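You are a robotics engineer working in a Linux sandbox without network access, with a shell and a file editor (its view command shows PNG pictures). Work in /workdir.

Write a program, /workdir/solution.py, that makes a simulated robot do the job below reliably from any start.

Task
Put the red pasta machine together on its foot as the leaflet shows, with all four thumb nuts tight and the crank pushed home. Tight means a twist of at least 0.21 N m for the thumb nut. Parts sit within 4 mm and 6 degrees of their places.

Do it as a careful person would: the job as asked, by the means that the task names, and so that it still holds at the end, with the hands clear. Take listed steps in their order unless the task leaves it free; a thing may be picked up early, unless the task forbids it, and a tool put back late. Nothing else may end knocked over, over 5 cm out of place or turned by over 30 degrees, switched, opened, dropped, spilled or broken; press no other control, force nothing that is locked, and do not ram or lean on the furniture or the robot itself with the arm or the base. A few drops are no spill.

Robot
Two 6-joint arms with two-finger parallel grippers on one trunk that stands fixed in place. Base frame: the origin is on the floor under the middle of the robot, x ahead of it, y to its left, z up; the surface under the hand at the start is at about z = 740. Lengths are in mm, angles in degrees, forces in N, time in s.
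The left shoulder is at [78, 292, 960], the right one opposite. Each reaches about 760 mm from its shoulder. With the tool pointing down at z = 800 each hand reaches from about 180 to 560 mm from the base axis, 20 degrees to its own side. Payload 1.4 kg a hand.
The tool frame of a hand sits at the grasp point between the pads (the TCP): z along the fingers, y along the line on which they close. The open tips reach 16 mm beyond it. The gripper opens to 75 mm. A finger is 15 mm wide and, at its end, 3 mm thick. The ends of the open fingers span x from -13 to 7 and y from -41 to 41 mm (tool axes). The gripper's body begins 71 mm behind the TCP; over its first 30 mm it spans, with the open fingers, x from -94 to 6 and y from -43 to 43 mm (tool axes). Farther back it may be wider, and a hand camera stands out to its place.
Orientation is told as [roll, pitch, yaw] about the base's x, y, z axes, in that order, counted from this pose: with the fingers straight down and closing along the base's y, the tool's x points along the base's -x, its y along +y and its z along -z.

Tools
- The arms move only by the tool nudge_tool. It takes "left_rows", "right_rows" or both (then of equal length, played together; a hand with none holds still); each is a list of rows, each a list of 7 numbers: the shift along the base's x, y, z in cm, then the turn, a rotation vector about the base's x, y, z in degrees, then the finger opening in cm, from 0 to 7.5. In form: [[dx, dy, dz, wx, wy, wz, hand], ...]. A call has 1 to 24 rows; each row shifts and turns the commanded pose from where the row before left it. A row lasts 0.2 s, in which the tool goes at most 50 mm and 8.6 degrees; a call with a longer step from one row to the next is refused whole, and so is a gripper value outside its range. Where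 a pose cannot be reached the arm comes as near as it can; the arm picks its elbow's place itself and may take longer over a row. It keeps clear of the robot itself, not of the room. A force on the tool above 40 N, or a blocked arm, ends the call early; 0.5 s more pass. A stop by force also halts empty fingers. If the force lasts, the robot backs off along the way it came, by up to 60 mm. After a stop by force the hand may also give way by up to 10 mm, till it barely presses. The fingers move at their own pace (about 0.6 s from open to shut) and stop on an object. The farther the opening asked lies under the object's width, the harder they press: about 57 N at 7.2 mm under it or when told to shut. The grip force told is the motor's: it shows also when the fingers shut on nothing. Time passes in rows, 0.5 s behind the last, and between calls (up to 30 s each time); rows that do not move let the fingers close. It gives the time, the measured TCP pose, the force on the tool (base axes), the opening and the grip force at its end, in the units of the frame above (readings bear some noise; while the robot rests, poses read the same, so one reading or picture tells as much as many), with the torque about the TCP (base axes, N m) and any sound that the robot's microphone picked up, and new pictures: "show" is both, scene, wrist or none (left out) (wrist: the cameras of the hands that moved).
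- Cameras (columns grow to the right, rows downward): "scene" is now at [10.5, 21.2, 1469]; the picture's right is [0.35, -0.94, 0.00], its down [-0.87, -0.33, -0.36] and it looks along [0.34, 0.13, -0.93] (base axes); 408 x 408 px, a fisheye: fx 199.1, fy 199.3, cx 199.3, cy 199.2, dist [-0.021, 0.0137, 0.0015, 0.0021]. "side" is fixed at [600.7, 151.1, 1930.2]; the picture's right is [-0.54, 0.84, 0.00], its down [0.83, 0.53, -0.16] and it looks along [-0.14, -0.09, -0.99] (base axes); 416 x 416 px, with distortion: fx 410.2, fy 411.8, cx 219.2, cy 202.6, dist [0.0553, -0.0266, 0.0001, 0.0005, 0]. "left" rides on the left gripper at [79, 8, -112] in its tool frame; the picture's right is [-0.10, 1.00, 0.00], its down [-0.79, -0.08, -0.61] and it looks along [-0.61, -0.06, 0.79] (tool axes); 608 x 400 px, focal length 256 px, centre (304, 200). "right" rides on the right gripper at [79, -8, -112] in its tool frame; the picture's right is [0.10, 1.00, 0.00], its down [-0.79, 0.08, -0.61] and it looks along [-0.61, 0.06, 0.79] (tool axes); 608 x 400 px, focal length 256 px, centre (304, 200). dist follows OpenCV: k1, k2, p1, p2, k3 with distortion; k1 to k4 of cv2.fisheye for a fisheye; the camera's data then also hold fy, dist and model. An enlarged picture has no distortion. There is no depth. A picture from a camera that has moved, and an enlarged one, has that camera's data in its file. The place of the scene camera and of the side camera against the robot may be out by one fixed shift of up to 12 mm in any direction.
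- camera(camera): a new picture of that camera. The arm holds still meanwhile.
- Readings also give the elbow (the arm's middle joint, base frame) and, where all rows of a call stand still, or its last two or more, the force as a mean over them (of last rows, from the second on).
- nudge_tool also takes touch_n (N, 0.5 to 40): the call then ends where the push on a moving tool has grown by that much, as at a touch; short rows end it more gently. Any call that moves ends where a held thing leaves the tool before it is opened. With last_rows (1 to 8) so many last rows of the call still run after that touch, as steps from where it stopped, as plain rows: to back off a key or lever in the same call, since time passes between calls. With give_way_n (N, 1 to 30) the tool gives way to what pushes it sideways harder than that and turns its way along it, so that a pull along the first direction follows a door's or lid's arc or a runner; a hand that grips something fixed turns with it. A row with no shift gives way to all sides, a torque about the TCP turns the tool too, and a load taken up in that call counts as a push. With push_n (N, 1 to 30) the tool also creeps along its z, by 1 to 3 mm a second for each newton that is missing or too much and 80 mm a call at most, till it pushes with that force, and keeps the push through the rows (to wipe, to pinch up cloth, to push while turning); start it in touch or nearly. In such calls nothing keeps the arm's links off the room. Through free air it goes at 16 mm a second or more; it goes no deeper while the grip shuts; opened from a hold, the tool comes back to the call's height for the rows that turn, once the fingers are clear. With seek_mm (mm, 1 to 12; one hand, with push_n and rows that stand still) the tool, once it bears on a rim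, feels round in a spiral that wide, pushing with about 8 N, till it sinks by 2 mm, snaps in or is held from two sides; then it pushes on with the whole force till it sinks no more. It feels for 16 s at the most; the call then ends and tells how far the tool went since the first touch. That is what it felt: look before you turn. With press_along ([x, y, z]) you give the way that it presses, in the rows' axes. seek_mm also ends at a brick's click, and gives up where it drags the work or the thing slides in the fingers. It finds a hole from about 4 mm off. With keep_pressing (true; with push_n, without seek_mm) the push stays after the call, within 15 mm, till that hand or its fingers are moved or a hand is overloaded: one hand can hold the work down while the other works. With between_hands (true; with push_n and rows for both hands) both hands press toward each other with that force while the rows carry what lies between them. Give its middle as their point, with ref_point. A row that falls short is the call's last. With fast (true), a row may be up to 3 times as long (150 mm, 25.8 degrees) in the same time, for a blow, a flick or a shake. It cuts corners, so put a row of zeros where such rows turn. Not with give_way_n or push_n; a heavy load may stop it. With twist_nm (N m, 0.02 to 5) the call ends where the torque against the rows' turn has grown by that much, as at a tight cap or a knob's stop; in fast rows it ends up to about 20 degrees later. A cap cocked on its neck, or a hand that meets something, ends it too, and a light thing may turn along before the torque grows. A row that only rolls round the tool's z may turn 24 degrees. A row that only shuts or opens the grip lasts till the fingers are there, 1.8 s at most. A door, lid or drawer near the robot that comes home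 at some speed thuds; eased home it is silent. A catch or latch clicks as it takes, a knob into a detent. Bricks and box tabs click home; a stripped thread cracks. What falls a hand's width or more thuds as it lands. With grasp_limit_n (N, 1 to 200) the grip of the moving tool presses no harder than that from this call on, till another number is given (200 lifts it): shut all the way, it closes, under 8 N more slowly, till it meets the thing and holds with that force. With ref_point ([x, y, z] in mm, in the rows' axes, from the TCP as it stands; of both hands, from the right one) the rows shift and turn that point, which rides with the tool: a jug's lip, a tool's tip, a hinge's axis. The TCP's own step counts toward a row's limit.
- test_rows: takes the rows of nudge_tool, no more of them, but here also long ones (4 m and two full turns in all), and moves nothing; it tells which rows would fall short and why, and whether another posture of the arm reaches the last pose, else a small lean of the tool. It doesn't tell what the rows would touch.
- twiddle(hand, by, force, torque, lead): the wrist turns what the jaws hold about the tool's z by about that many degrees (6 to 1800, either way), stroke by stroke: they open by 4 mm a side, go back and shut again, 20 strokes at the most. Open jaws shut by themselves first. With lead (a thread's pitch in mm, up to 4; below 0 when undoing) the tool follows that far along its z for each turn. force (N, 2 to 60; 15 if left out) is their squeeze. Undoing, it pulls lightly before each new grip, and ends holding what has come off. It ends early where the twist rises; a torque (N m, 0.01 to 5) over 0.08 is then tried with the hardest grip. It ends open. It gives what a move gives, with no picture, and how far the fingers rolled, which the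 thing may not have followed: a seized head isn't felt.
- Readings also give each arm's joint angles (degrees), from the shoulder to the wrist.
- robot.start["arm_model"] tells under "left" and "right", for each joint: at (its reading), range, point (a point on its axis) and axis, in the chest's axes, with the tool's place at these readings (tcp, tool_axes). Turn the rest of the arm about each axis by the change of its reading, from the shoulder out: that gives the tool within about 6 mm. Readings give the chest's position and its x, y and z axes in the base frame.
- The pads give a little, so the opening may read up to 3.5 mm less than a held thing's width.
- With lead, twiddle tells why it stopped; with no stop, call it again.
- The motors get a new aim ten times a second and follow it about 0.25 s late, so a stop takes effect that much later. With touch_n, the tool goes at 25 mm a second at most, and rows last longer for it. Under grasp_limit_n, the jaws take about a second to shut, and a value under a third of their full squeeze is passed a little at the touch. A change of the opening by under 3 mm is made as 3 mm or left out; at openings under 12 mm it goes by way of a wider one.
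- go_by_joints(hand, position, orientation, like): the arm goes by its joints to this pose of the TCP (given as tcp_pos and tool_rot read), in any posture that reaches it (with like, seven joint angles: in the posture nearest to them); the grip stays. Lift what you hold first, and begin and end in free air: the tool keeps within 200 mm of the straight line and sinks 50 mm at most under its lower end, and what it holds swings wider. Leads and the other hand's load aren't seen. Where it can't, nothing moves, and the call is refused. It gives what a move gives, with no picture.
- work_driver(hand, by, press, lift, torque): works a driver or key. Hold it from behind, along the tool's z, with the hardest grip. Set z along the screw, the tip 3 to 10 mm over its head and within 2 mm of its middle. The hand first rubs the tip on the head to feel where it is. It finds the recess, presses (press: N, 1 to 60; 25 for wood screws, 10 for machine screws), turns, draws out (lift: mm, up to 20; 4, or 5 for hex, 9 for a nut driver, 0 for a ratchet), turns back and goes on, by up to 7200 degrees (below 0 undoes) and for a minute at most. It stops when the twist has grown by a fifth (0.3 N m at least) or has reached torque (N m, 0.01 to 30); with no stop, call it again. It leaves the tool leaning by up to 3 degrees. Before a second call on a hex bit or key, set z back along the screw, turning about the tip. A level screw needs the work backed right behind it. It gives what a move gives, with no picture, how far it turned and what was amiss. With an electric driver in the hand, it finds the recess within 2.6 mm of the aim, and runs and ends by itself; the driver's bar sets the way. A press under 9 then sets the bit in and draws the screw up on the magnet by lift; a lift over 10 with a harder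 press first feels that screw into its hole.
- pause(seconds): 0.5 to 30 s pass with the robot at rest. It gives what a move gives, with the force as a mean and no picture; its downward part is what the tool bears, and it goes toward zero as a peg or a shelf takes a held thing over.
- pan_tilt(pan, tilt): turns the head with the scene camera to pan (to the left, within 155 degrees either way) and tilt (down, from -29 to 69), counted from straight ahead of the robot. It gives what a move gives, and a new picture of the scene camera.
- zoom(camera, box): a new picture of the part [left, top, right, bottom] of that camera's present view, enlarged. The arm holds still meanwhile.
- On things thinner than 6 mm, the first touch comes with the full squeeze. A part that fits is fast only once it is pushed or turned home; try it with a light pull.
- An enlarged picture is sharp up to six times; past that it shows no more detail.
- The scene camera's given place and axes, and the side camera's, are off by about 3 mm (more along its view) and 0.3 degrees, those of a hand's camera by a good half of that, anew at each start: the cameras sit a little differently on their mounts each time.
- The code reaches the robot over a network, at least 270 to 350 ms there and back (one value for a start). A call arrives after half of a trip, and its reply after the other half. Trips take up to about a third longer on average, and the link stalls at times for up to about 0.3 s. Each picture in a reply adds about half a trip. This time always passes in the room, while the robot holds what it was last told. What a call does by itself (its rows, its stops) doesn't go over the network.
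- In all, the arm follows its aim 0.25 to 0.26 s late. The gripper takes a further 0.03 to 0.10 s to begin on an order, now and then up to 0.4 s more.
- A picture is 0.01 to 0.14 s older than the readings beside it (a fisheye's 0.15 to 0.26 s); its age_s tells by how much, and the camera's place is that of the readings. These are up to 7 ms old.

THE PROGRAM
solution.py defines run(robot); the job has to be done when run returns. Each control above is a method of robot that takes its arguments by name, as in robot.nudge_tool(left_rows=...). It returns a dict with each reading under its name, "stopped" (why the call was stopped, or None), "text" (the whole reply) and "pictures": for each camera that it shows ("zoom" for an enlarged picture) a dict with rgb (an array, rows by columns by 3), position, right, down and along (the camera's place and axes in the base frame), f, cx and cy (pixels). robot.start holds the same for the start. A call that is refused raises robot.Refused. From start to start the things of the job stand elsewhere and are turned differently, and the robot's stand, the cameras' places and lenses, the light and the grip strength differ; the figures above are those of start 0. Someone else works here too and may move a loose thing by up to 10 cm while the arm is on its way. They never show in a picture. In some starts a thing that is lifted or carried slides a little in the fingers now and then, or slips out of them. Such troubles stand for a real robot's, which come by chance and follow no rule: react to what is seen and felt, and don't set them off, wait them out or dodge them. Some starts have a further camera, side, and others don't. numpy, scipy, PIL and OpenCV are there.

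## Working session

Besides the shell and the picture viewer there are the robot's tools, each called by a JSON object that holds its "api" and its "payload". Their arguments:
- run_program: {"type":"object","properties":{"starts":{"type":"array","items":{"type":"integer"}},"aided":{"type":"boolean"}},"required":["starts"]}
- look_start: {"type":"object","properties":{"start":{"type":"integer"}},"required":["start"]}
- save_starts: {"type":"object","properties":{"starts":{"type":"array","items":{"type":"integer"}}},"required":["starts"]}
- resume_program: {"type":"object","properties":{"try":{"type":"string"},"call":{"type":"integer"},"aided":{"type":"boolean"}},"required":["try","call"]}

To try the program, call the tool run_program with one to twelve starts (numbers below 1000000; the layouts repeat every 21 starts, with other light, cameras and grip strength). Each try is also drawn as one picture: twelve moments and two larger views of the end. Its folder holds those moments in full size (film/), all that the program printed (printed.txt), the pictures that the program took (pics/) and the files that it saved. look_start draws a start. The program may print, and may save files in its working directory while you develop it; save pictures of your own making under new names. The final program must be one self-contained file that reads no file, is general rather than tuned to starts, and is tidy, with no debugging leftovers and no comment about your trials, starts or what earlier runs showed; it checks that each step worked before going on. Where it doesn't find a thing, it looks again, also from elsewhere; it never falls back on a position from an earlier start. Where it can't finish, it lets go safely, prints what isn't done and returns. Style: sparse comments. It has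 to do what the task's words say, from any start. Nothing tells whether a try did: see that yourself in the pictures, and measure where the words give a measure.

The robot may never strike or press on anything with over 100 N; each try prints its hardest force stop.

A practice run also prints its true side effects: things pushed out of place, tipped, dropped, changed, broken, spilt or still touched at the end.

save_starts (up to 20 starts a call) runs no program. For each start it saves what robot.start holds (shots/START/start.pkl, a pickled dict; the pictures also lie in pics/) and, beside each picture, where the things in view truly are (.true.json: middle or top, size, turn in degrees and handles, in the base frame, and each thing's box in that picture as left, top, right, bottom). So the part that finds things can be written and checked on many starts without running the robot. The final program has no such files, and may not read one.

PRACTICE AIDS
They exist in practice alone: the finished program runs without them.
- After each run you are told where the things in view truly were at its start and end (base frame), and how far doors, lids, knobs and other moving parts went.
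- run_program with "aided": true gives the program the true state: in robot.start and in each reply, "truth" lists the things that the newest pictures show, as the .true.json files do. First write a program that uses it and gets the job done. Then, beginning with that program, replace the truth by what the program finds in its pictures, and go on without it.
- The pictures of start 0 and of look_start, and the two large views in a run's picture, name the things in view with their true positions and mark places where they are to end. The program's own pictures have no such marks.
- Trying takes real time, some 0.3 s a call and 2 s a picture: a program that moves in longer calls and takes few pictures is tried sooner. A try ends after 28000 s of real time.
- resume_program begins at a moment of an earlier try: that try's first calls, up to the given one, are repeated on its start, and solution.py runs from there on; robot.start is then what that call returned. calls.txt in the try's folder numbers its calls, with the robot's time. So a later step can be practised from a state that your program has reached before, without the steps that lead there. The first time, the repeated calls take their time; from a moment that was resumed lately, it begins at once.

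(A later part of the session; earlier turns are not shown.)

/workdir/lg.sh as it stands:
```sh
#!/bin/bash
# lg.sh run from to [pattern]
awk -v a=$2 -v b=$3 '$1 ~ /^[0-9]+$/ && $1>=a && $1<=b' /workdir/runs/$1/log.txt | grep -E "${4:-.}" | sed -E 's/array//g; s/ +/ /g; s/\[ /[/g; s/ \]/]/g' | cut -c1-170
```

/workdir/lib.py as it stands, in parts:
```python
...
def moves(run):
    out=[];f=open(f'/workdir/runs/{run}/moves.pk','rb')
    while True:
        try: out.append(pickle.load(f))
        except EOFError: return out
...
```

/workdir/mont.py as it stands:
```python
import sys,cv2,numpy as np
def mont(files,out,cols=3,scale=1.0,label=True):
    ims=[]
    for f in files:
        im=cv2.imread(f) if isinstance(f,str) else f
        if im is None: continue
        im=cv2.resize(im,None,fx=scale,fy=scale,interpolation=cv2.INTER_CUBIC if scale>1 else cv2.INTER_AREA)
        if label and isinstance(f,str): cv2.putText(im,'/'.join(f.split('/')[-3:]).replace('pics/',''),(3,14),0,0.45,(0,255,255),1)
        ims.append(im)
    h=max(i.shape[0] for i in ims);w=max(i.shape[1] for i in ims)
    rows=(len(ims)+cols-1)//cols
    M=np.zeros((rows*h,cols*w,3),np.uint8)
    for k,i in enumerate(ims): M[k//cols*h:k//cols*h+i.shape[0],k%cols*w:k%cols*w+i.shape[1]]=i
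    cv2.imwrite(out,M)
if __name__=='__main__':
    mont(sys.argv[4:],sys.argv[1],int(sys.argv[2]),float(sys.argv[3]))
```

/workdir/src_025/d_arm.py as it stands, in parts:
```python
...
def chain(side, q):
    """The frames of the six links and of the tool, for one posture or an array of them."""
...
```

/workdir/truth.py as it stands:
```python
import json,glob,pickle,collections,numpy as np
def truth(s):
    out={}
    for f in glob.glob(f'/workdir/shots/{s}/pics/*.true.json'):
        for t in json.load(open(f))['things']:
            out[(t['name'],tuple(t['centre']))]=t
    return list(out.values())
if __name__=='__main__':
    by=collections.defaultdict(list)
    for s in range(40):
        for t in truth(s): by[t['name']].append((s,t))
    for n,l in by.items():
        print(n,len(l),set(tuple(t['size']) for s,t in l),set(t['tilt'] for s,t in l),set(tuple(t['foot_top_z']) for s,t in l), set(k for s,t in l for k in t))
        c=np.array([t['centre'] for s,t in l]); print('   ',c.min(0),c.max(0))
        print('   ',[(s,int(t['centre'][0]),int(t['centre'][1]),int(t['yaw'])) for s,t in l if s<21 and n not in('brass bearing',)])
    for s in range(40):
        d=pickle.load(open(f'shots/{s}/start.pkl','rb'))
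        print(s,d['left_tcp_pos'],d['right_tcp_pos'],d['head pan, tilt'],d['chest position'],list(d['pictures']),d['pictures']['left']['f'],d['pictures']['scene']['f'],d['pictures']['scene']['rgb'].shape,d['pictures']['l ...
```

```bash
cd /workdir; cat src/c_parts.py; cat lib.py
```

```text
# ---------------------------------------------------------------- the machine

STUD_X, STUD_Y, STUD_TOP = 43.0, 87.0, 103.5
STUD = [(0, 3), (STUD_TOP - 2, 3), (STUD_TOP, 2)]
FRAME_TOP, YOKE_TOP, ROLLER_X, FOOT_HEIGHT = 62.0, 94.0, 13.5, 48.0
BOTH = (-1, 1)


def foot_shape():
    pieces = [box((-60, 60), (-102, 102), (-8, 0), PALE), box((-85, 85), (-105, 105), (-FOOT_HEIGHT, -8), WOOD)]
    for a in BOTH:
        pieces.append(box((a * 27, a * 30.7), (-55.4, 55.4), (0, 4), PALE))
        for b in BOTH:
            pieces += [lathe((a * STUD_X, b * STUD_Y, 0), STUD, 2, PALE),
                       lathe((a * 73.3, b * 80, 0), [(-8, 3.9), (-5.4, 3.9)], 2, PALE)]
    return Shape(pieces)


def frame_shape(boss_radius, boss_material):
    lines = loop(ring((0, 23, 30), 5.4, 1), (0, 1, 0)) if boss_material == MIRROR else []
    for s in BOTH:
        a, b, c, d = s * 1.4, s * 25.6, s * 10.75, s * 16.25
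        rim = [(c, -11), (c, -7.6), (a, -7.6), (a, 7.6), (b, 7.6), (b, -7.6), (d, -7.6), (d, -11)]
        lines += loop([(*p, FRAME_TOP) for p in rim], UP, False) + loop(ring((s * STUD_X, 0, FRAME_TOP), 3.6, 2), UP)
        lines += loop([(c, -11, FRAME_TOP), (c, -11, 40), (d, -11, 40), (d, -11, FRAME_TOP)], (0, -1, 0), False)
    return Shape([box((-55, 55), (-11, 11), (0, FRAME_TOP), RED),
                  lathe((0, 0, 30), [(11, boss_radius), (23, boss_radius)], 1, boss_material)], lines)


def yoke_shape():
    pieces = [box((-55, 55), (-11, 11), (21, 31.8), RED), lathe((0, 0, 0), [(31.8, 3), (38, 3), (41, 1.6)], 2, PALE)]
    pieces += [box((s * 26.7, s * 55), (-11, 11), (0, 21), RED) for s in BOTH]
    return Shape(pieces, [e for s in BOTH for e in loop(ring((s * STUD_X, 0, 31.8), 4, 2), UP)])


def bearing_shape():
    pieces = [box((-11.5, 11.5), (-7, 7), (0, 11.2), BRASS)]
    for s in BOTH:
        prong = [(5.55, 11.2), (11.5, 11.2), (11.5, 30), (7.55, 30), (5.55, 26.8)]
        for outline in (prong, [(5.55, 11.2), (5.55, 14.5), (2.2, 11.2)]):
            pieces.append(prism([(s * x, z) for x, z in outline], (-7, 7), 1, BRASS))
    return Shape(pieces, step=1.2)


def hopper_shape():
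    pieces, lines = [], []
    for s in BOTH:
        pieces += [prism([(s * 16.4, 0), (s * 13.6, 0), (s * 26.6, 35.6), (s * 29.4, 35.6)], (-70.1, 70.1), 1, PALE),
                   prism([(16.4, 0), (-16.4, 0), (-29.4, 35.6), (29.4, 35.6)], (s * 70.1, s * 73.3), 1, PALE),
                   box((-11.1, 11.1), (s * 73.3, s * 97.4), (8.1, 11.3), PALE)]
        lines += loop(ring((0, s * STUD_Y, 11.3), 3.85, 2), UP)
    return Shape(pieces, lines)


def crank_shape():
    return Shape([lathe((0, 0, 0), [(0, 4), (20.4, 4), (21.4, 3)], 1, PALE),
                  lathe((0, 0, 0), [(-14, 9), (-13, 10), (-1, 10), (0, 9)], 1, PALE),
                  box((-5.6, 5.6), (-9.9, -5.2), (-63, -8), PALE),
                  lathe((0, 0, -58.4), [(-9.9, 6.6), (-12.9, 9.6), (-59.6, 9.6), (-64.6, 5.6)], 1, WOOD)], step=1.5)


def rack_shape():
    cleats = [box((x + a * gap, x + a * (gap + 4)), (b * 44, b * 56), (8, 12.5), WOOD)
              for x, gap in ((71.3, 2.6), (34, 2.6), (-13.6, 12), (-66.4, 12)) for a in BOTH for b in BOTH]
    return Shape([box((-90, 90), (-100, 100), (0, 8), WOOD)] + cleats, step=4)


SHAPES = {
    'leaflet': Shape([prism([(0, 0), (152, 264), (156, 264), (156, 0)], (-211.5, 211.5), 1, PALE)], step=6),
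    'rack': rack_shape(),
    'machine': Shape([box((-57, 57), (-101, 101), (0, 112), RED)], step=50),
    'foot': foot_shape(),
    'stud': Shape([lathe((0, 0, -YOKE_TOP), [(YOKE_TOP - 4, 3)] + STUD[1:], 2, PALE)], step=0.6),
    'dial frame': frame_shape(16, BLACK),
    'crank frame': frame_shape(11, MIRROR),
    'chute': Shape([prism([(-26, 0), (26, 0), (26, 35.5), (-26, 10)], (-74.5, 74.5), 1, PALE)]),
    'scraper': Shape([box((-2, 2), (-83, 83), (0, 11.2), BLUE), box((-2, 2), (-73, 73), (11.2, 15), BLUE)], step=1.5),
    'bearing': bearing_shape(),
    'roller': Shape([lathe((0, 0, 0), [(-h, r), (h, r)], 1, PALE, 32) for h, r in ((74, 12.5), (93, 4.9))]),
    'yoke': yoke_shape(),
    'nut': Shape([lathe((0, 0, 0), [(4.7, 14), (17, 14)], 2, BLACK, 12), lathe((0, 0, 0), [(0, 8), (4.7, 8)], 2, BRASS)],
                 loop(ring((0, 0, 17), 3.3, 2), UP), step=1.2),
    'hopper': hopper_shape(),
    'crank': crank_shape(),
}


# ---------------------------------------------------------------- the gripper

# Along a finger: z, the x of its sloping edge, and how far its inner and outer face lie from the pad's plane.
FINGER = np.array([(16, -6, 0, 2.8), (-5, -25, 0.7, 7.3), (-38, -65, 1.9, 18.5), (-64, -94, 2.8, 28)])
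FINGER_EDGE = 6.0
FINGERS = {s: Shape([Piece([(x, s * y, z) for z, far, *faces in pair for x in (FINGER_EDGE, far) for y in faces], BLACK)
                     for pair in zip(FINGER, FINGER[1:])], step=1.5) for s in BOTH}
TRUNK = Shape([box((-110, 166), (-460, 460), (780, 848), BLACK), box((-110, 112), (-460, 460), (848, 900), BLACK),
               box((-50, 50), (-50, 50), (900, 1550), BLACK)], step=200)
RAIL = Shape([box((-94, 7), (-46, 46), (-90, -62), BLACK)], step=20)


class Thing:
    def __init__(self, kind, place):
        self.become(kind, place)
        self.fitted = self.upset = self.unproven = False
        self.evidence, self.moves, self.failures = np.zeros((2, 2)), 0, []

    def become(self, kind, place):
        self.kind, self.place, self.shape = kind, place, SHAPES[kind]

    def body(self):
        return self.shape, self.place

    def shunned(self, arm, grips):
        """An extra cost for grips like those that have failed."""
        return sum(4.0 * (hand is arm) * (norm(grips[:, :3, 3] - grip[:3, 3], axis=1) < 10)
                   * (grips[:, :3, 2] @ grip[:3, 2] > 0.96) for hand, grip in self.failures)

    def middle(self):
        return apply(self.place, self.shape.middle)
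import glob,pickle,sys,time,os
exec(''.join(open(f).read() for f in sorted(glob.glob('/workdir/src/*.py'))))
np.set_printoptions(precision=2,suppress=True,linewidth=200)
from truth import truth
from mont import mont
def load(p):
    d=pickle.load(open(p+'.pkl','rb'));d['rgb']=cv2.imread(p+'.png')[:,:,::-1].copy();return d
NAMES={'dial side frame':'dial frame','crank side frame':'crank frame','dough chute':'chute','steel roller':'roller','brass bearing':'bearing','thumb nut':'nut'}
def true_things(s):
    out=[]
    for t in truth(s):
        k=NAMES.get(t['name'],t['name']);R=rz(t['yaw']+(270 if k=='crank frame' else 90))
        if k=='crank':R=R@ry(-90)
        m=SHAPES[k].middle.copy()
        if 'frame' in k:m[1]=6
        th=Thing(k,pose(R,np.array(t['centre'])-R@m));th.tilt=t['tilt'];out.append(th)
    return out
def draw(v,bodies,screens=(),k=1,im=None,col=(255,255,0)):
    if im is None: im=cv2.resize(v.rgb[:,:,::-1],None,fx=k,fy=k,interpolation=cv2.INTER_CUBIC)
    for p in v.edges(bodies,screens)[1]: cv2.circle(im,tuple(((p+.5)*k*8-4).astype(int)),5,col,-1,cv2.LINE_AA,3)
    return im
class FakeRobot:
    def __init__(s,n): s.start=pickle.load(open(f'/workdir/shots/{n}/start.pkl','rb'))
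KNOWN={}
def world(s):
    T,F,table,walls=pickle.load(open(f'/workdir/sv/{s}.world','rb'));b=Bench();b.things=[Thing(k,p) for k,p in T];b.fixtures={k:Thing(k,p) for k,p in F.items()};b.table,b.walls=table,walls
    r=FakeRobot(s);P=Planner(b,[Arm(r,h) for h in SIDES]);P.known=KNOWN;return b,P
def lean(T): return round(angle(T[:3,2],-UP))
def named():
    d = {('shape', k): v for k, v in SHAPES.items()}; d.update({('finger', k): v for k, v in FINGERS.items()}); d['rail', 0] = RAIL
    d.update({('class', k): v for k, v in globals().items() if isinstance(v, type)}); return d
def restore(path, robot=None):
    d = named(); d['robot', 0] = robot; d['none', 0] = None; d['dict', 0] = {}
    class U(pickle.Unpickler):
        def persistent_load(s, k): return d[k]
    return U(open(path, 'rb')).load()
def zoomfile(run,n):
    calls=[l.split() for l in open(f'{run}/calls.txt')];zs=[int(c[0]) for c in calls if c[-1]=='zoom'];fs=sorted(glob.glob(f'{run}/pics/*_zoom.png'),key=lambda f:int(os.path.basename(f).split('_')[0]))
    return fs[zs.index(n)-(len(zs)-len(fs))]
def noted(path):
    d=restore(path);run=os.path.dirname(os.path.dirname(path));n=int(os.path.basename(path)[:4])
    d['view']=View(dict(rgb=cv2.imread(zoomfile(run,n))[:,:,::-1].copy(),f=d['f'],cx=d['centre'][0]+.5,cy=d['centre'][1]+.5),d['place']);return d
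def log(*a): print(*a)
def topdown(b,k=0.55,marks=()):
    im=np.full((int(680*k),int(1300*k),3),40,np.uint8)
    px=lambda p: np.int32(np.c_[(650-p[:,1])*k,(880-p[:,0])*k])
    pl,h=b.table; cv2.fillConvexPoly(im,px(apply(pl,[(h[0],h[1],0),(h[0],-h[1],0),(-h[0],-h[1],0),(-h[0],h[1],0)])),(80,110,80))
    col={RED:(40,40,200),BRASS:(30,190,230),BLUE:(255,90,30),BLACK:(0,0,0),WOOD:(90,140,190),PALE:(210,210,210),MIRROR:(210,210,210)}
    for sh,pl in b.bodies():
        for p in sorted(sh.pieces,key=lambda p:apply(pl,p.corners)[:,2].max()): cv2.fillConvexPoly(im,cv2.convexHull(px(apply(pl,p.corners))),col[p.material])
    for s in (1,-1): cv2.circle(im,tuple(px(np.array([[60,300*s]]))[0].tolist()),int(680*k),(150,150,0),1)
    for m in marks: cv2.circle(im,tuple(px(np.array([m]))[0].tolist()),14,(255,0,255),1)
    return im
def moves(run):
    out=[];f=open(f'/workdir/runs/{run}/moves.pk','rb')
    while True:
        try: out.append(pickle.load(f))
        except EOFError: return out
def scatter(x,y,c,title,xr,yr,cr=(40,120),w=250,h=230):
    im=np.full((h,w,3),255,np.uint8);px=lambda a,b:(int((a-xr[0])/(xr[1]-xr[0])*w),int(h-(b-yr[0])/(yr[1]-yr[0])*h))
    for k in range(-9,10):
        col=(120,120,120) if k==0 else (225,225,225)
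        cv2.line(im,px(k,yr[0]),px(k,yr[1]),col);cv2.line(im,px(xr[0],k),px(xr[1],k),col)
    for a,b,v in zip(x,y,c): cv2.circle(im,px(a,b),2,cv2.applyColorMap(np.uint8([[np.clip((v-cr[0])/(cr[1]-cr[0]),0,1)*255]]),cv2.COLORMAP_JET)[0,0].tolist(),-1)
    cv2.putText(im,title,(3,12),0,0.42,(0,0,0));cv2.rectangle(im,(0,0),(w-1,h-1),(0,0,0));return im
```

```bash
cd /workdir; python mont.py v/a.png 2 1.0 runs/025_start26/n/0020_spot.jpg runs/025_start26/n/0022_spot.jpg runs/025_start26/n/0033_spot.jpg runs/025_start26/n/0035_spot.jpg; ./lg.sh 025_start26 0 11 | grep -v frames | cut -c1-200 | tail -30; cat > t_x.py <<'E'
from lib import *
for m in moves('025_start26'):
    print(type(m), (m.keys() if isinstance(m,dict) else len(m))); break
E
python t_x.py; grep -n "moves.pk" -B8 -A6 dev.py | head -60
```

```text
 11 11 CHECKPOINT 19
 11 11 == scraper right from [741.14 -161.83 747.5] to [330. -475. 740.] cost 25.2 final 0 rough 1 gap 9 lean 36 18 slant [-29. -0. 20.] pinch [0. 66.93 14.85] [1. 0. 0.]
 11 11 cpu 8.5
<class 'dict'> dict_keys(['n', 'side', 'q0', 'aims', 'q', 'by', 'free', 'held', 'in_hand', 'force', 'error', 'torque'])
45-    dump(view, 'spot', bodies=[thing.body()], screens=screens, motion=seen[0].place @ inv(thing.place) if seen else np.eye(4))
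46-Eyes.note, Eyes.note_sighting = note, note_sighting
47-_send = Arm.send
48-def send(self, aims, *a, **k):
49-    q0 = self.q
50-    try: return _send(self, aims, *a, **k)
51-    finally:
52-        import inspect; fr = inspect.currentframe().f_back
53:        with open('moves.pk', 'ab') as f: pickle.dump(dict(n=CLOCK['n'], side=self.side, q0=q0, aims=np.array(aims), q=self.q, by=fr.f_code.co_name, free=fr.f_locals.get('free'), held=self.held.kind if self.held else None, in_hand=self.in_hand, force=self.force, error=self.error, torque=getattr(self, 'torque', None)), f)
54-Arm.send = send
55-def named():
56-    d = {('shape', k): v for k, v in SHAPES.items()}; d.update({('finger', k): v for k, v in FINGERS.items()}); d['rail', 0] = RAIL
57-    d.update({('class', k): v for k, v in globals().items() if isinstance(v, type) and v.__module__ == Job.__module__}); return d
58-def save(path, what):
59-    ids = {id(v): k for k, v in named().items()}
```

View /workdir/v/a.png

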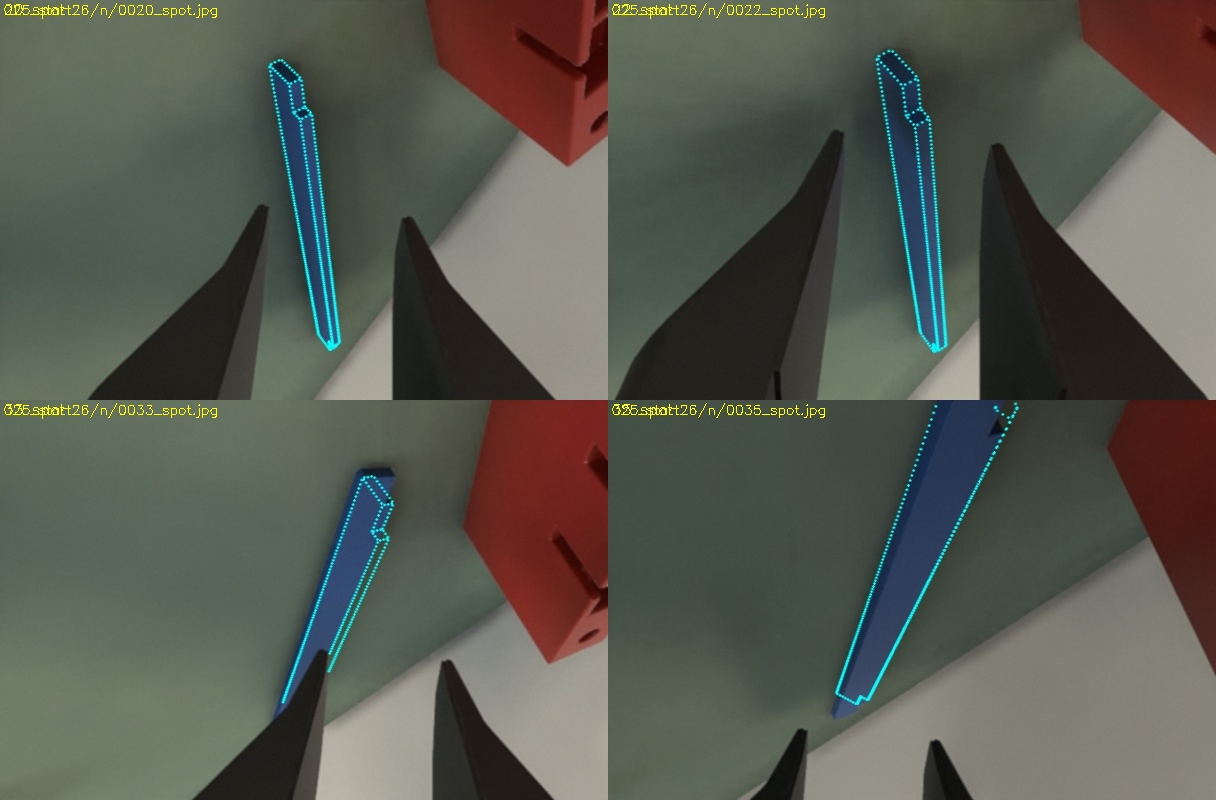

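```bash
cd /workdir; cat > t_x.py <<'E'
from lib import *
for m in moves('025_start26'):
    if 19<=m['n']<=34:
        T=chain(m['side'],m['q'])[6];A=chain(m['side'],m['aims'][0])[6]
        print(m['n'],m['by'],'q',m['q'],'aim0',m['aims'][0 if m['by']!='follow' else -2],'last',m['aims'][-1][1:4],'F',m['force'],'tcp',T[:3,3])
E
python t_x.py; grep -n "TEXT" runs/025_start26/log.txt | head -5 | cut -c1-300
```

```text
19 follow q [12.75 61.83 60.29 16.67 92.51 76.33] aim0 [12.28 63.86 59.15 16.31 93.59 77.23] last [61.56 60.24 17.69] F [0.1 0.1 0. ] tcp [ 680.07 -123.39  816.32]
21 follow q [13.36 69.78 51.8  18.41 94.13 76.61] aim0 [13.83 71.94 50.29 19.9  95.1  77.5 ] last [69.56 51.36 18.62] F [-3.7 -0.8 -0.4] tcp [ 691.4  -118.5   781.39]
23 follow q [13.46 74.9  42.32 22.14 94.23 76.56] aim0 [14.07 76.91 42.5  23.52 95.34 76.57] last [74.49 43.59 22.25] F [1.9 0.  0.6] tcp [ 705.2  -114.28  778.98]
24 pulse q [13.3  75.61 40.81 23.21 94.02 76.58] aim0 [13.46 77.49 42.34 24.82 92.86 76.48] last [75.09 42.34 23.56] F [5.1 0.5 4.5] tcp [ 706.21 -115.3   778.7 ]
25 pulse q [13.31 76.39 37.49 25.88 93.88 76.49] aim0 [13.31 77.95 40.83 26.16 92.11 75.36] last [75.74 40.83 24.78] F [ 2.4 -0.1  0.4] tcp [ 708.6  -114.29  785.81]
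26 dip q [13.23 77.62 36.52 26.31 93.89 76.51] aim0 [13.31 79.59 37.65 26.5  94.   76.33] last [77.44 37.5  26.07] F [-3.  -1.   1.3] tcp [ 707.64 -115.5   777.4 ]
27 dip q [13.22 77.38 36.21 26.   93.92 76.49] aim0 [13.23 80.09 36.68 26.94 94.01 76.36] last [77.93 36.54 26.51] F [-8.5 -2.6  0.8] tcp [ 710.69 -114.99  783.09]
28 grip q [13.2  77.32 35.22 26.31 93.88 76.5 ] aim0 [13.22 77.13 36.23 26.2  93.97 76.41] last [77.13 36.23 26.2 ] F [-4.4 -0.1  1. ] tcp [ 713.8  -114.39  789.9 ]
29 grip q [13.21 77.11 34.97 26.28 93.9  76.5 ] aim0 [13.2  77.07 35.23 26.5  93.93 76.42] last [77.07 35.23 26.5 ] F [-5.1 -1.2  0.2] tcp [ 715.39 -113.93  794.01]
30 follow q [12.48 64.15 53.29 21.68 93.52 75.78] aim0 [12.   61.16 54.28 20.23 92.51 74.85] last [63.47 53.31 21.49] F [ 4.8  2.1 -0.5] tcp [ 690.85 -127.18  824.99]
32 follow q [14.38 66.33 49.62 20.31 96.71 55.92] aim0 [14.35 68.38 49.35 21.73 97.49 52.08] last [66.   50.32 21.73] F [4.6 3.9 0.3] tcp [ 694.   -120.1   819.81]
34 follow q [ 15.68  69.23  51.91  10.   116.93  60.79] aim0 [ 16.17  71.42  52.02   8.5  118.04  61.69] last [69.   51.12  9.79] F [-1.3 -0.5 -0.5] tcp [ 719.98 -157.4   804.51]
```

```bash
cd /workdir; cat > t_x.py <<'E'
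from lib import *
import glob,os
rows=[]
for d in sorted(glob.glob('runs/02[0-5]_*')):
    r=os.path.basename(d)
    if not os.path.exists(d+'/moves.pk'): continue
    M=moves(r);last=0
    for i,m in enumerate(M):
        if m['by'] in('pulse','grip','dip') and m['q0'][2]<56 and abs(m['aims'][0][2]-m['q0'][2])<0.6:
            rows.append((m['q0'][2],r,m['n'],m['by'],m['side'],m['held'],(m['aims'][0]-m['q0']).round(1),(m['q']-m['q0']).round(2)))
rows.sort(key=lambda r:r[0])
for r in rows[:60]: print('%.1f'%r[0],*r[1:])
a=np.array([(r[0],r[7][2]) for r in rows])
for lo in range(24,56,4):
    s=a[(a[:,0]>=lo)&(a[:,0]<lo+4),1]
    if len(s): print(lo,len(s),s.mean().round(2),s.std().round(2),(s<-0.3).mean().round(2),(s>0.3).mean().round(2))
E
python t_x.py
```

```text
14.4 021_start28 1439 pulse 1 nut [ 0.   3.9 -0.1  0.1 -2.9  3.8] [-0.01 -1.87  3.52 -1.79  0.37  2.29]
14.4 021_start28 1443 pulse 1 nut [ 0.   4.2 -0.1  4.9 -4.5 -0. ] [ 0.04  0.22  0.29  0.57 -0.24 -0.06]
14.6 021_start28 1180 pulse 1 nut [ 0.   4.1 -0.1  4.3 -0.   4. ] [-0.04 -5.07 10.15 -5.14  0.73  3.01]
14.7 021_start28 1444 pulse 1 nut [ 0.  -0.2 -0.1  4.1 -4.2 -0. ] [ 0.01 -1.5   3.7  -1.6  -0.29  0.06]
15.1 021_start28 1222 pulse 1 nut [ 0.   4.  -0.1 -0.1  2.8  5.5] [ 0.49 -0.51  1.12 -0.26  2.7   4.09]
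15.2 021_start28 1436 dip 1 nut [ 0.   6.9  0.   0.2 -0.1 -0. ] [ 0.11  0.8  -0.81  0.79  0.66 -0.04]
15.2 021_start28 1565 pulse 1 nut [-0.  -0.2 -0.1  5.4 -3.4  0. ] [ 0.07 -0.63  2.08 -0.12 -0.01  0.36]
15.5 021_start28 1406 pulse 1 nut [ 0.   5.2 -0.1  4.3 -4.1 -0. ] [ 0.03  0.9   0.17  0.95 -0.05 -0.01]
15.6 021_start28 1351 dip 1 nut [ 0.   7.1  0.   0.2 -0.  -0. ] [ 0.06 -2.31  4.91 -2.86  0.14  0.05]
15.7 021_start28 1407 pulse 1 nut [ 0.   4.3 -0.1  0.1 -4.3 -2.6] [-0.03 -3.11  6.47 -4.12 -0.33 -1.84]
15.8 021_start28 1422 pulse 1 nut [ 0.   3.6 -0.1  0.1 -4.3 -7. ] [ 0.08 -2.58  5.09 -3.73 -1.02 -5.84]
16.2 021_start28 1223 pulse 1 nut [ 0.   4.7 -0.1 -0.1  0.7  3.1] [ 0.33 -1.57  3.14 -1.67  1.09  1.61]
16.4 021_start28 979 dip 1 nut [ 0.   5.7 -0.2  0.4  0.   0. ] [-0.06 -0.68  2.41 -1.31  0.28 -0.02]
16.4 021_start28 986 pulse 1 nut [ 0.   4.5 -0.4  4.6  0.1  3.1] [ 0.03 -0.97  3.09 -0.85  0.7   2.07]
16.4 021_start28 1417 dip 1 nut [ 0.   5.4  0.   0.3 -0.1 -0. ] [ 0.01 -0.25  0.59 -0.38  0.25 -0.06]
16.5 021_start28 1376 pulse 1 nut [ 0.   4.2 -0.1  0.1 -4.2 -5.4] [-0.01 -3.01  6.   -4.18 -0.83 -4.32]
16.6 021_start28 1435 dip 1 nut [ 0.   6.1  0.   0.2 -0.1 -0. ] [ 0.1   0.49 -1.39  0.53  0.17 -0.02]
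16.6 021_start28 1385 dip 1 nut [ 0.   7.2  0.   0.3 -0.1 -0. ] [ 0.08 -0.21  0.79 -0.41  0.3  -0.03]
16.7 021_start28 1228 dip 1 nut [ 0.   7.4 -0.   0.  -0.2 -0. ] [ 0.48 -1.79  3.99 -2.31  1.52 -0.02]
17.0 021_start28 1418 dip 1 nut [ 0.   5.9  0.   0.2 -0.1 -0. ] [ 0.08  0.07  0.   -0.06  0.14 -0.04]
17.0 021_start28 1419 dip 1 nut [ 0.   6.4  0.   0.2 -0.1 -0. ] [ 0.16  0.64 -1.17  0.61  0.59  0.04]
17.2 021_start28 1189 pulse 1 nut [ 0.   2.9 -0.1  1.1 -0.   2.1] [-0.   -0.17  0.6  -0.12  0.41  1.28]
17.2 021_start28 1563 pulse 1 nut [-0.   4.1 -0.1  5.4  0.1  3.2] [ 0.11  0.5  -1.99  1.22  0.62  2.51]
17.2 021_start28 1561 pulse 1 nut [-0.   3.9 -0.1  5.1  0.1  4.2] [ 0.09 -0.22  0.35  0.63  0.8   3.33]
17.3 021_start28 1566 pulse 1 nut [-0.  -0.2 -0.1  4.4 -3.3  0. ] [ 0.   -1.15  2.24 -1.27  0.01  0.15]
17.3 021_start28 997 dip 1 nut [ 0.   7.  -0.2  0.4  0.   0. ] [ 0.1  -2.26  4.65 -2.76  0.73  0.02]
17.4 021_start28 1062 pulse 1 nut [ 0.   4.5 -0.4  0.3 -3.7 -4.5] [ 0.13 -0.06  0.02 -0.51 -0.49 -3.4 ]
17.4 021_start28 1388 pulse 1 nut [ 0.   4.4 -0.1  4.7  3.3 11.4] [ 0.15 -0.67  1.07  0.7   2.74 10.1 ]
17.4 021_start28 1061 pulse 1 nut [ 0.   4.  -0.4  2.7  0.1  3.7] [-0.05  0.08 -0.    0.32  0.46  2.04]
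17.4 021_start28 1063 pulse 1 nut [ 0.   4.6 -0.4  3.2  0.1  4.5] [ 0.08 -1.89  3.88 -1.86  0.67  3.17]
17.5 021_start28 1441 pulse 1 nut [ 0.   4.6 -0.1  0.1 -3.   2.8] [-0.04  0.73 -3.09  1.09  0.04  1.06]
17.6 021_start28 1562 pulse 1 nut [-0.   4.1 -0.1  5.4  0.1  3.5] [ 0.03  0.15 -0.38  0.59  0.55  2.61]
17.6 021_start28 1082 dip 1 nut [ 0.   6.8 -0.2  0.4  0.   0. ] [ 0.3  -0.18  0.61 -0.41  1.14 -0.04]
17.7 021_start28 1556 dip 1 nut [-0.   6.   0.   0.2 -0.   0. ] [ 0.13 -0.19  0.7  -0.43  0.49 -0.02]
17.7 021_start28 1210 dip 1 nut [ 0.   6.  -0.   0.1 -0.1 -0. ] [ 0.04 -0.48  1.28 -0.84  0.41 -0.08]
17.7 021_start28 1078 pulse 1 nut [-2.   4.4 -0.4  0.3 -4.8  1.7] [-0.68 -0.71  1.38 -0.83 -1.45  0.41]
17.8 021_start28 1190 pulse 1 nut [ 0.   3.6 -0.1 -0.1 -3.6 -3.3] [-0.02 -0.88  1.73 -1.47 -0.43 -2.2 ]
17.8 021_start28 1227 dip 1 nut [ 0.   7.  -0.   0.  -0.2 -0. ] [ 0.37  0.76 -1.1   0.63  1.42  0.01]
17.9 021_start28 1345 pulse 1 nut [ 0.   4.3 -0.1  2.2  4.1  9.2] [ 0.05 -0.01  0.71  0.43  2.69  8.03]
17.9 021_start28 1544 pulse 1 nut [-0.   4.3 -0.1  4.4  0.1  3.9] [ 0.05 -2.48  4.82 -2.28  0.77  2.89]
17.9 021_start41 1702 pulse -1 nut [ 0.  -0.3 -0.1  6.3  0.  -7.3] [-0.03 -0.56  0.79  0.05 -0.48 -5.24]
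17.9 021_start28 1440 pulse 1 nut [ 0.   4.5 -0.1  0.1 -3.2  2.5] [ 0.05  0.16 -0.42  0.3   0.01  0.55]
18.0 021_start28 701 grip -1 None [ 0.  -0.5 -0.3  0.2  0.1  0.1] [-0.67 -2.75  3.69 -2.77 -3.59  0.59]
18.0 021_start28 1375 pulse 1 nut [ 0.   4.4 -0.1  3.3  0.   4.1] [ 0.02  0.93 -1.52  1.44  0.7   2.8 ]
18.1 021_start28 1359 pulse 1 nut [ 0.   3.9 -0.1  3.4  3.8 12.1] [ 0.18 -2.02  4.23 -1.23  3.28 10.67]
18.1 021_start28 984 pulse 1 nut [ 0.   3.5 -0.4  4.1  0.1  5. ] [ 0.04 -1.16  2.13 -0.68  0.71  3.53]
18.1 021_start28 1225 dip 1 nut [ 0.   6.1 -0.   0.  -0.2 -0. ] [ 0.24 -1.65  3.59 -2.08  0.76 -0.02]
18.2 021_start28 1578 pulse 1 nut [-0.  -0.2 -0.1  4.8 -4.7  0. ] [-0.03 -0.78  1.02  0.12 -0.79 -0.04]
18.2 021_start28 1259 dip 1 nut [ 0.   4.8 -0.   0.  -0.2 -0. ] [ 0.18 -1.01  2.41 -1.37  0.62 -0.  ]
18.2 021_start28 1427 pulse 1 nut [ 0.   4.2 -0.1  0.1 -3.5  2.5] [-0.04 -2.42  4.98 -2.82  0.08  0.74]
18.2 021_start28 1083 dip 1 nut [ 0.   7.3 -0.2  0.4  0.   0. ] [ 0.35 -1.55  3.27 -2.01  1.16 -0.02]
18.2 021_start28 1596 pulse 1 nut [-0.   3.7 -0.1  3.5  0.1  5.6] [ 0.01 -0.25  0.98  0.49  0.67  4.19]
18.3 021_start28 1219 pulse 1 nut [ 0.   4.1 -0.1 -0.1 -3.4 -1.5] [ 0.09 -1.28  2.71 -1.69 -0.01 -0.43]
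18.3 021_start41 1699 dip -1 nut [ 0.   6.  -0.  -0.1  0.1  0.1] [ 0.05  0.28 -0.39  0.14  0.07  0.22]
18.3 021_start28 1607 dip 1 nut [-0.   6.1  0.   0.2 -0.1  0. ] [ 0.09 -0.79  1.8  -1.11  0.83 -0.01]
18.4 021_start28 1445 pulse 1 nut [ 0.  -0.2 -0.1  0.1 -4.5 -5.3] [-0.02 -3.39  6.61 -4.7  -0.8  -4.16]
18.4 021_start28 1262 dip 1 nut [ 0.   6.3 -0.   0.  -0.2 -0. ] [ 0.36 -2.19  4.8  -2.81  1.36 -0.01]
18.4 021_start28 1557 dip 1 nut [-0.   6.4  0.   0.2 -0.   0. ] [ 0.21 -0.96  2.09 -1.25  0.8   0.04]
18.4 021_start28 1416 dip 1 nut [ 0.   5.5  0.   0.3 -0.1 -0. ] [-0.09  1.49 -1.97  2.16  0.24  0.08]
18.5 021_start28 1389 pulse 1 nut [ 0.   4.4 -0.1  0.1 -3.6 -5.1] [ 0.1  -1.04  2.12 -1.82 -0.61 -3.9 ]
24 143 -0.69 1.72 0.51 0.29
28 112 -0.83 1.54 0.6 0.14
32 100 -1.01 2.68 0.39 0.11
36 112 -0.75 1.4 0.47 0.04
40 218 -0.56 1.38 0.3 0.06
44 386 -0.24 0.65 0.24 0.04
48 279 -0.09 0.42 0.11 0.02
52 274 -0.05 0.27 0.07 0.04
```

```bash
cd /workdir; cat > t_x.py <<'E'
from lib import *
import glob,os
rows=[]
for d in sorted(glob.glob('runs/02[2-5]_*')):
    r=os.path.basename(d)
    if not os.path.exists(d+'/moves.pk'): continue
    M=moves(r)
    for i,m in enumerate(M):
        if m['by'] in('pulse','grip','dip') and 26<m['q0'][2]<46 and abs(m['aims'][0][2]-m['q0'][2])<0.6:
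            prev=[p for p in M[:i] if p['side']==m['side']][-1]
            rows.append((r,m['n'],'%.1f'%m['q0'][2],m['by'],m['side'],m['held'],(m['aims'][0]-m['q0']).round(1),(m['q']-m['q0']).round(1), (prev['aims'][-1]-m['q0'])[1:4].round(1)))
print(len(rows))
for r in rows[:400:5]: print(*r)
E
python t_x.py | sed -E 's/ +/ /g' | cut -c1-150
```

```text
273
022_start43 51 41.9 pulse 1 dial frame [-0. -1.2 -0.6 -2.2 0.3 1.4] [-0. -0.1 0.1 -0.1 -0.1 0.4] [-1.2 -0.9 -0.6]
022_start43 106 45.7 pulse -1 crank frame [-0. -1.3 -0.6 -2.5 1.6 -1.3] [ 0.1 0.1 -0.2 0.1 0.4 -0.1] [-1.5 -0.7 -0.8]
022_start44 269 42.1 grip -1 None [ 0. -0.2 -0.4 0. 0. 0.1] [ 0. 0. -0.1 0. -0. 0.1] [ 0.3 -1. 1.1]
022_start44 464 44.8 grip -1 None [ 0. -0.1 -0.4 0.1 0.1 0.1] [-0.1 -0.2 0.3 0.3 0. 0.8] [ 2. -1.5 2.8]
022_start54 153 43.0 pulse 1 yoke [-0.1 2.1 0.3 -1. 2.3 2. ] [ 0.1 0. 1.2 -0.1 0.6 0.8] [-0.7 1.3 -1.8]
022_start54 159 45.4 pulse 1 yoke [-0.1 -0.8 0.3 -2.7 -0. -0.1] [-0. 0. 1.1 -1.6 0. -0. ] [-0.7 -0.7 -1. ]
022_start54 270 44.8 pulse -1 None [ 1. -0.5 -0. -0.1 2.8 1.9] [ 0.4 -0. -0. -0. 1.5 1.1] [-0.2 -0.1 -0.1]
023_start46 270 33.0 pulse -1 None [-0.1 -3. 0.4 -2.3 2.7 4.7] [-0. -1.4 0.6 -1.5 1.3 3.7] [-0.1 0.9 -0.1]
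023_start46 276 42.7 grip -1 None [-0.1 -0.1 0.3 0. 0. -0.1] [-0. 0.1 -0.1 0. -0.1 -0. ] [-0.2 -0.3 -0.1]
023_start52 266 35.7 pulse -1 None [0. 2.3 0.1 2.4 1.4 1.1] [ 0. 0.5 -0.6 1.4 0.3 0.1] [-0.1 -0.1 0.6]
023_start64 48 44.0 pulse 1 None [-0. -3.1 -0.2 -0. 0.1 0.1] [ 0. -0.2 -0.1 0.1 -0. -0. ] [-0.7 -0.1 -0.1]
023_start64 246 41.5 grip -1 None [-0.1 -0.3 -0.3 -0. -0.1 -0.1] [-0.1 -0. 0. 0.1 0.1 0.1] [-0.3 -0. -0.1]
023_start64 374 44.8 pulse -1 None [-1.2 -0.5 -0.3 0. -3.3 1.4] [-0.6 0.2 -0.2 0.2 -1.9 0.3] [-0.8 -0.5 0.6]
023_start70 45 32.4 pulse -1 None [ 1.1 -0.3 -0.1 3.8 4.1 -1.4] [ 0.7 -0.1 -0.2 2.6 2.9 -0.3] [ 0.4 -0.4 0.5]
023_start70 252 42.9 grip -1 None [ 0. -0.4 -0.2 -0.1 0.1 0. ] [-0.1 -0. -0. 0. -0. -0. ] [-0.3 -0. -0.3]
024_start22 134 32.5 pulse 1 chute [ 0. -3.3 -0. -4.1 -2.7 1.3] [-0. -0.3 0.3 -0.3 -0. 0.1] [-1. 0.1 -1.6]
024_start23 59 44.8 pulse -1 None [ 0.9 -0.2 -0.5 -2.7 2.5 0. ] [ 0.3 -0.1 0.3 -0.8 1.1 -0.1] [-0.2 -0.9 -0.3]
024_start23 688 42.8 pulse -1 yoke [ 0. -4.1 -0.1 -0.5 0.1 1.3] [ 0. -1.5 0.3 -0.2 -0. 0.1] [-1.4 0.1 -0.6]
024_start23 806 39.7 pulse -1 nut [ 0. -0.3 -0.4 -0.2 0.1 2.5] [ 0. 0. -0.1 0. 0. 1.3] [-0.2 -0.6 0. ]
024_start23 1010 44.9 pulse -1 None [ 0.8 -0.4 -0.2 1.5 2.1 -2. ] [ 0.2 -0.1 -0. -0. 0.9 -0.8] [ 0.1 -1.1 0.8]
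024_start23 1031 44.8 pulse -1 None [-0. -0.4 -0.2 2.5 1.9 0.1] [ 0. -0.1 0.1 0.4 0.6 0.1] [-0.7 0.3 0.4]
024_start27 159 29.3 pulse -1 chute [ 0. 3.1 -0.5 2.8 -1.2 1.4] [-0.1 2.5 -1. 2. -0.2 0.3] [-0. -0.5 0.3]
024_start27 171 42.3 grip -1 None [ 0. -0.2 -0.3 0.1 0.1 0.1] [ 0.1 -0.2 0. 1.7 -0.7 0.2] [-0.1 -0.1 -0.6]
024_start27 640 28.4 pulse 1 yoke [-0. -3.2 0. -0.4 1.2 1.2] [ 0.1 0.5 -1.3 0.5 0.2 0.3] [-0.4 -0.8 -0. ]
024_start27 676 43.1 dip -1 nut [ 0. 3.3 -0.5 0.2 0.2 0.1] [ 0. 1.1 -0.2 0.1 -0. -0.1] [-0.6 0. 0. ]
024_start27 973 42.1 grip -1 None [-0. -0.5 0. -0.2 -0.1 0.1] [-0.1 -0. 0. -0. -0. -0. ] [-0.1 0.1 -0.4]
024_start33 43 32.1 pulse -1 None [ 0. -0.2 -0.2 0.2 1.3 3.9] [ 0.1 -0. -0.2 -0. 0. 3. ] [-0.1 -0.9 0.6]
024_start33 69 29.4 pulse -1 None [ 0.1 -0.6 0.1 1.1 0.1 1.2] [-0. -0. -0.3 0.7 -0.1 0.4] [-0.7 0.5 -0.3]
024_start33 866 43.1 dip 1 nut [ 0.2 3.3 0.1 -0.1 0. 0.1] [-0.1 0.9 -0.6 0.1 -0. -0. ] [-0.4 -0. -0.3]
024_start33 873 40.1 pulse 1 nut [ 0.2 -0.4 -0. 1.9 0.1 2.4] [ 0. -0. -0. 1. 0. 1.3] [-0.5 0.8 -0.2]
024_start33 881 41.1 pulse 1 nut [ 0.2 -0.4 -0. -0.2 2.2 6.3] [-0.1 -0. 0.1 0. 0.8 4.9] [ 0. -0.4 -0.2]
024_start33 903 42.0 pulse 1 None [ 1.5 -0.5 -0.1 -0.2 3.5 -4.9] [ 0.9 0. 0. 0. 2. -4. ] [-1.1 0.3 0.3]
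024_start33 920 43.1 pulse 1 None [-1.2 -0.5 -0.1 -0.2 -2.8 -2.8] [-0.5 -0. -0.1 -0. -1.4 -1.8] [-0.5 0.4 -0.2]
024_start33 1055 44.6 pulse -1 None [-1.3 -0.3 -0.4 1.8 -3.7 -0.9] [-0.7 -0. 0. 0.7 -2.2 -0.2] [-0.1 -0.3 -0.1]
025_start26 25 40.8 pulse -1 None [ 0. 2.3 0. 3. -1.9 -1.2] [ 0. 0.8 -3.3 2.7 -0.1 -0.1] [-0.5 1.5 0.4]
025_start26 58 36.9 pulse 1 None [-0.1 -0.3 -0.1 -1.7 -1.6 -1.2] [ 0. 0.1 -0.1 -0.9 -0.4 -0.5] [-0.3 -0.5 0.1]
025_start26 103 45.5 pulse -1 None [ 0.7 -3. 0.2 -2.1 2.1 1.2] [ 0.1 -0.2 0.3 -0.8 1. 0.1] [-0.9 0.6 -0.7]
025_start31 191 38.4 pulse -1 None [ 0. 2.2 -0.4 2. -1.3 0.1] [-0. 0. 0.3 0.5 -0.3 -0. ] [-0. -0.1 0.5]
025_start31 629 45.7 pulse -1 nut [ 0. -0.4 -0. -0.3 -1.8 -6. ] [ 0.1 -0. 0.1 -0. -0.7 -5.1] [-0.4 -0.3 -0.3]
025_start31 671 45.4 pulse -1 None [ 0. -0.5 -0.3 0.2 0.1 4.9] [ 0. 0. -0.1 -0. -0. 3.9] [-0.8 0.1 0.3]
025_start31 733 40.5 pulse 1 nut [-0. -0.3 -0.1 -0.2 -1.1 -3.5] [ 0. 0. -0.4 -0. -0.1 -2.6] [-0.5 0.2 -0.2]
025_start31 739 40.6 dip 1 nut [-0. 2.5 0. 0.1 -0.1 0. ] [ 0. 0.8 -0.1 0.1 -0.1 0.2] [-0.2 -0.1 -0.2]
025_start31 774 40.6 pulse 1 None [-0.7 -0.4 -0.2 -0. 1.8 3.4] [-0.1 0.1 0.2 -0.1 0.8 2.3] [-0.6 -0.1 -0.4]
025_start31 834 41.6 grip 1 None [-0. -0.4 -0.2 -0. 0. 0.1] [-0. -0.1 0.1 0.2 0. -0.1] [-0.1 -0.9 0.4]
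025_start31 944 39.3 pulse -1 nut [-0.1 -0.2 -0.3 2.2 0.1 -1.3] [-0. 0.1 -0.3 0.5 -0. -0.5] [-0.1 0.6 0. ]
025_start31 1032 39.7 grip -1 None [ 0. -0.3 -0.1 -0.2 -0. -0. ] [ 0. 0. -0.1 -0.1 0. 0. ] [-0.1 -0.7 0.2]
025_start42 564 45.6 pulse -1 roller [ 1. -1.3 -0.3 -3.4 5.3 1.2] [ 0.6 0.1 -0.3 -0. 2.5 0.7] [-1.9 -0. -1.4]
025_start42 632 45.4 pulse 1 None [-0.1 -0.3 -0.5 1.9 -1.6 0. ] [ 0. -0. 0.1 0.1 -0.2 0. ] [-0.3 -0.4 0.4]
025_start42 645 43.5 pulse 1 nut [-0. -3.4 -0.2 -0. 0.1 0. ] [-0. -1.3 -0. 0. -0. 0. ] [ 0.2 0. -0.1]
025_start42 652 43.8 dip 1 nut [-0. 2.5 -0. 0.3 -0. 0. ] [ 0. 0.1 0.3 -0.1 0. -0.2] [ 0.1 -0.6 0. ]
025_start42 660 43.9 pulse 1 nut [-0. -0.5 -0.2 -0. 1.5 -1.4] [ 0. 0. -0.1 0.1 0.1 -0.8] [-0.5 -0.1 -0. ]
025_start42 667 43.7 dip 1 nut [-0. 3. -0. 0.3 -0. 0. ] [-0. 0.3 0.7 -0. -0. 0. ] [-0.5 -0.2 0. ]
025_start42 865 35.1 pulse -1 None [-0.8 -0.4 -0.1 1.9 -2. -1.2] [-0.3 0. -0.2 1.6 -0.9 -0.2] [-0.2 -0.1 0.2]
025_start42 895 42.0 pulse 1 None [-0. -0.6 -0.1 0. -2.1 -3.5] [-0. -0. 0. -0. -1. -2.7] [-0.9 0.5 0.3]
025_start42 950 38.2 pulse -1 None [ 0. 0.1 -0.3 -1.5 1.3 0.1] [-0. -0. -0.6 -0.1 0.2 0. ] [ 0.1 -0.4 -0. ]
```

```bash
cd /workdir; cat > t_x.py <<'E'
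from lib import *
M=moves('025_start26')
for i,m in enumerate(M):
    if m['by'] in('pulse','grip','dip') and m['side']==-1 and m['n']<200:
        print(m['n'],m['q0'][1:3].round(),m['by'],(m['aims'][0]-m['q0']).round(1),(m['q']-m['q0']).round(1))
E
python t_x.py | sed -E 's/ +/ /g' | cut -c1-150 | head -40; sed -n 20,30p runs/025_start26/calls.txt | cut -c1-400
```

```text
24 [75. 42.] pulse [ 0. 2.6 0. 2.7 -1.4 -0.1] [-0.2 0.7 -1.5 1.1 -0.2 0. ]
25 [76. 41.] pulse [ 0. 2.3 0. 3. -1.9 -1.2] [ 0. 0.8 -3.3 2.7 -0.1 -0.1]
26 [76. 37.] dip [ 0. 3.2 0.2 0.6 0.1 -0.2] [-0.1 1.2 -1. 0.4 0. 0. ]
27 [78. 37.] dip [ 0. 2.5 0.2 0.6 0.1 -0.2] [-0. -0.2 -0.3 -0.3 0. -0. ]
28 [77. 36.] grip [ 0. -0.2 0. 0.2 0.1 -0.1] [-0. -0.1 -1. 0.3 -0. 0. ]
29 [77. 35.] grip [ 0. -0.2 0. 0.2 0.1 -0.1] [ 0. -0.2 -0.2 -0. 0. 0. ]
103 [63. 46.] pulse [ 0.7 -3. 0.2 -2.1 2.1 1.2] [ 0.1 -0.2 0.3 -0.8 1. 0.1]
105 [62. 49.] pulse [-0. -0.5 0.2 -1.7 -1.6 -0.2] [-0.1 0.1 -0.1 -0.4 -0.4 -0. ]
106 [62. 49.] pulse [-0. -0.5 0.2 -0.2 -1.6 -1.6] [-0.1 -0. -0. -0. -0.6 -0.8]
107 [62. 49.] grip [-0. -0.5 0.2 -0.2 0. -0.2] [-0. -0.1 0.1 0.1 0.1 0. ]
114 [ 21. 122.] grip [-0. -0.4 -0.1 0.1 0. -0.1] [-0. -0.1 -0. 0.1 -0. -0. ]
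124 [ 20. 123.] grip [-0. -0.2 -0.2 0.1 -0. -0. ] [ 0. -0. -0. -0.1 -0. -0. ]
132 [46. 44.] pulse [-0.1 -1.5 -0.7 -0.9 1.5 -0.1] [ 0.1 0.1 -0.1 0.1 0.4 -0. ]
138 [46. 68.] grip [-0.1 -0.4 -0. -0. 0. -0.1] [ 0.1 0. 0.1 -0. -0. 0. ]
178 [44. 97.] pulse [ 0.9 -0.4 0. -0.2 1.6 -1.2] [ 0.4 -0. 0. 0. 0.4 0. ]
179 [44. 97.] grip [-0.1 -0.4 0. -0.2 0. 0. ] [-0. -0. -0. 0.1 -0. 0. ]
189 [36. 90.] pulse [-0. -0.4 -0.2 -2.3 1.3 1.4] [-0. -0. 0. -0.5 0. 0.1]
195 [56. 55.] grip [-0. -0.4 -0.1 -0.1 0. 0. ] [ 0.1 -0.2 0.4 -0.3 -0.1 -0. ]
20 47.2 s zoom
21 49.7 s nudge_tool
22 50.1 s zoom
23 52.4 s nudge_tool
24 54.1 s nudge_tool
25 56.0 s nudge_tool
26 57.7 s nudge_tool
27 59.5 s nudge_tool
28 60.7 s nudge_tool
29 62.0 s nudge_tool
30 64.4 s nudge_tool
```

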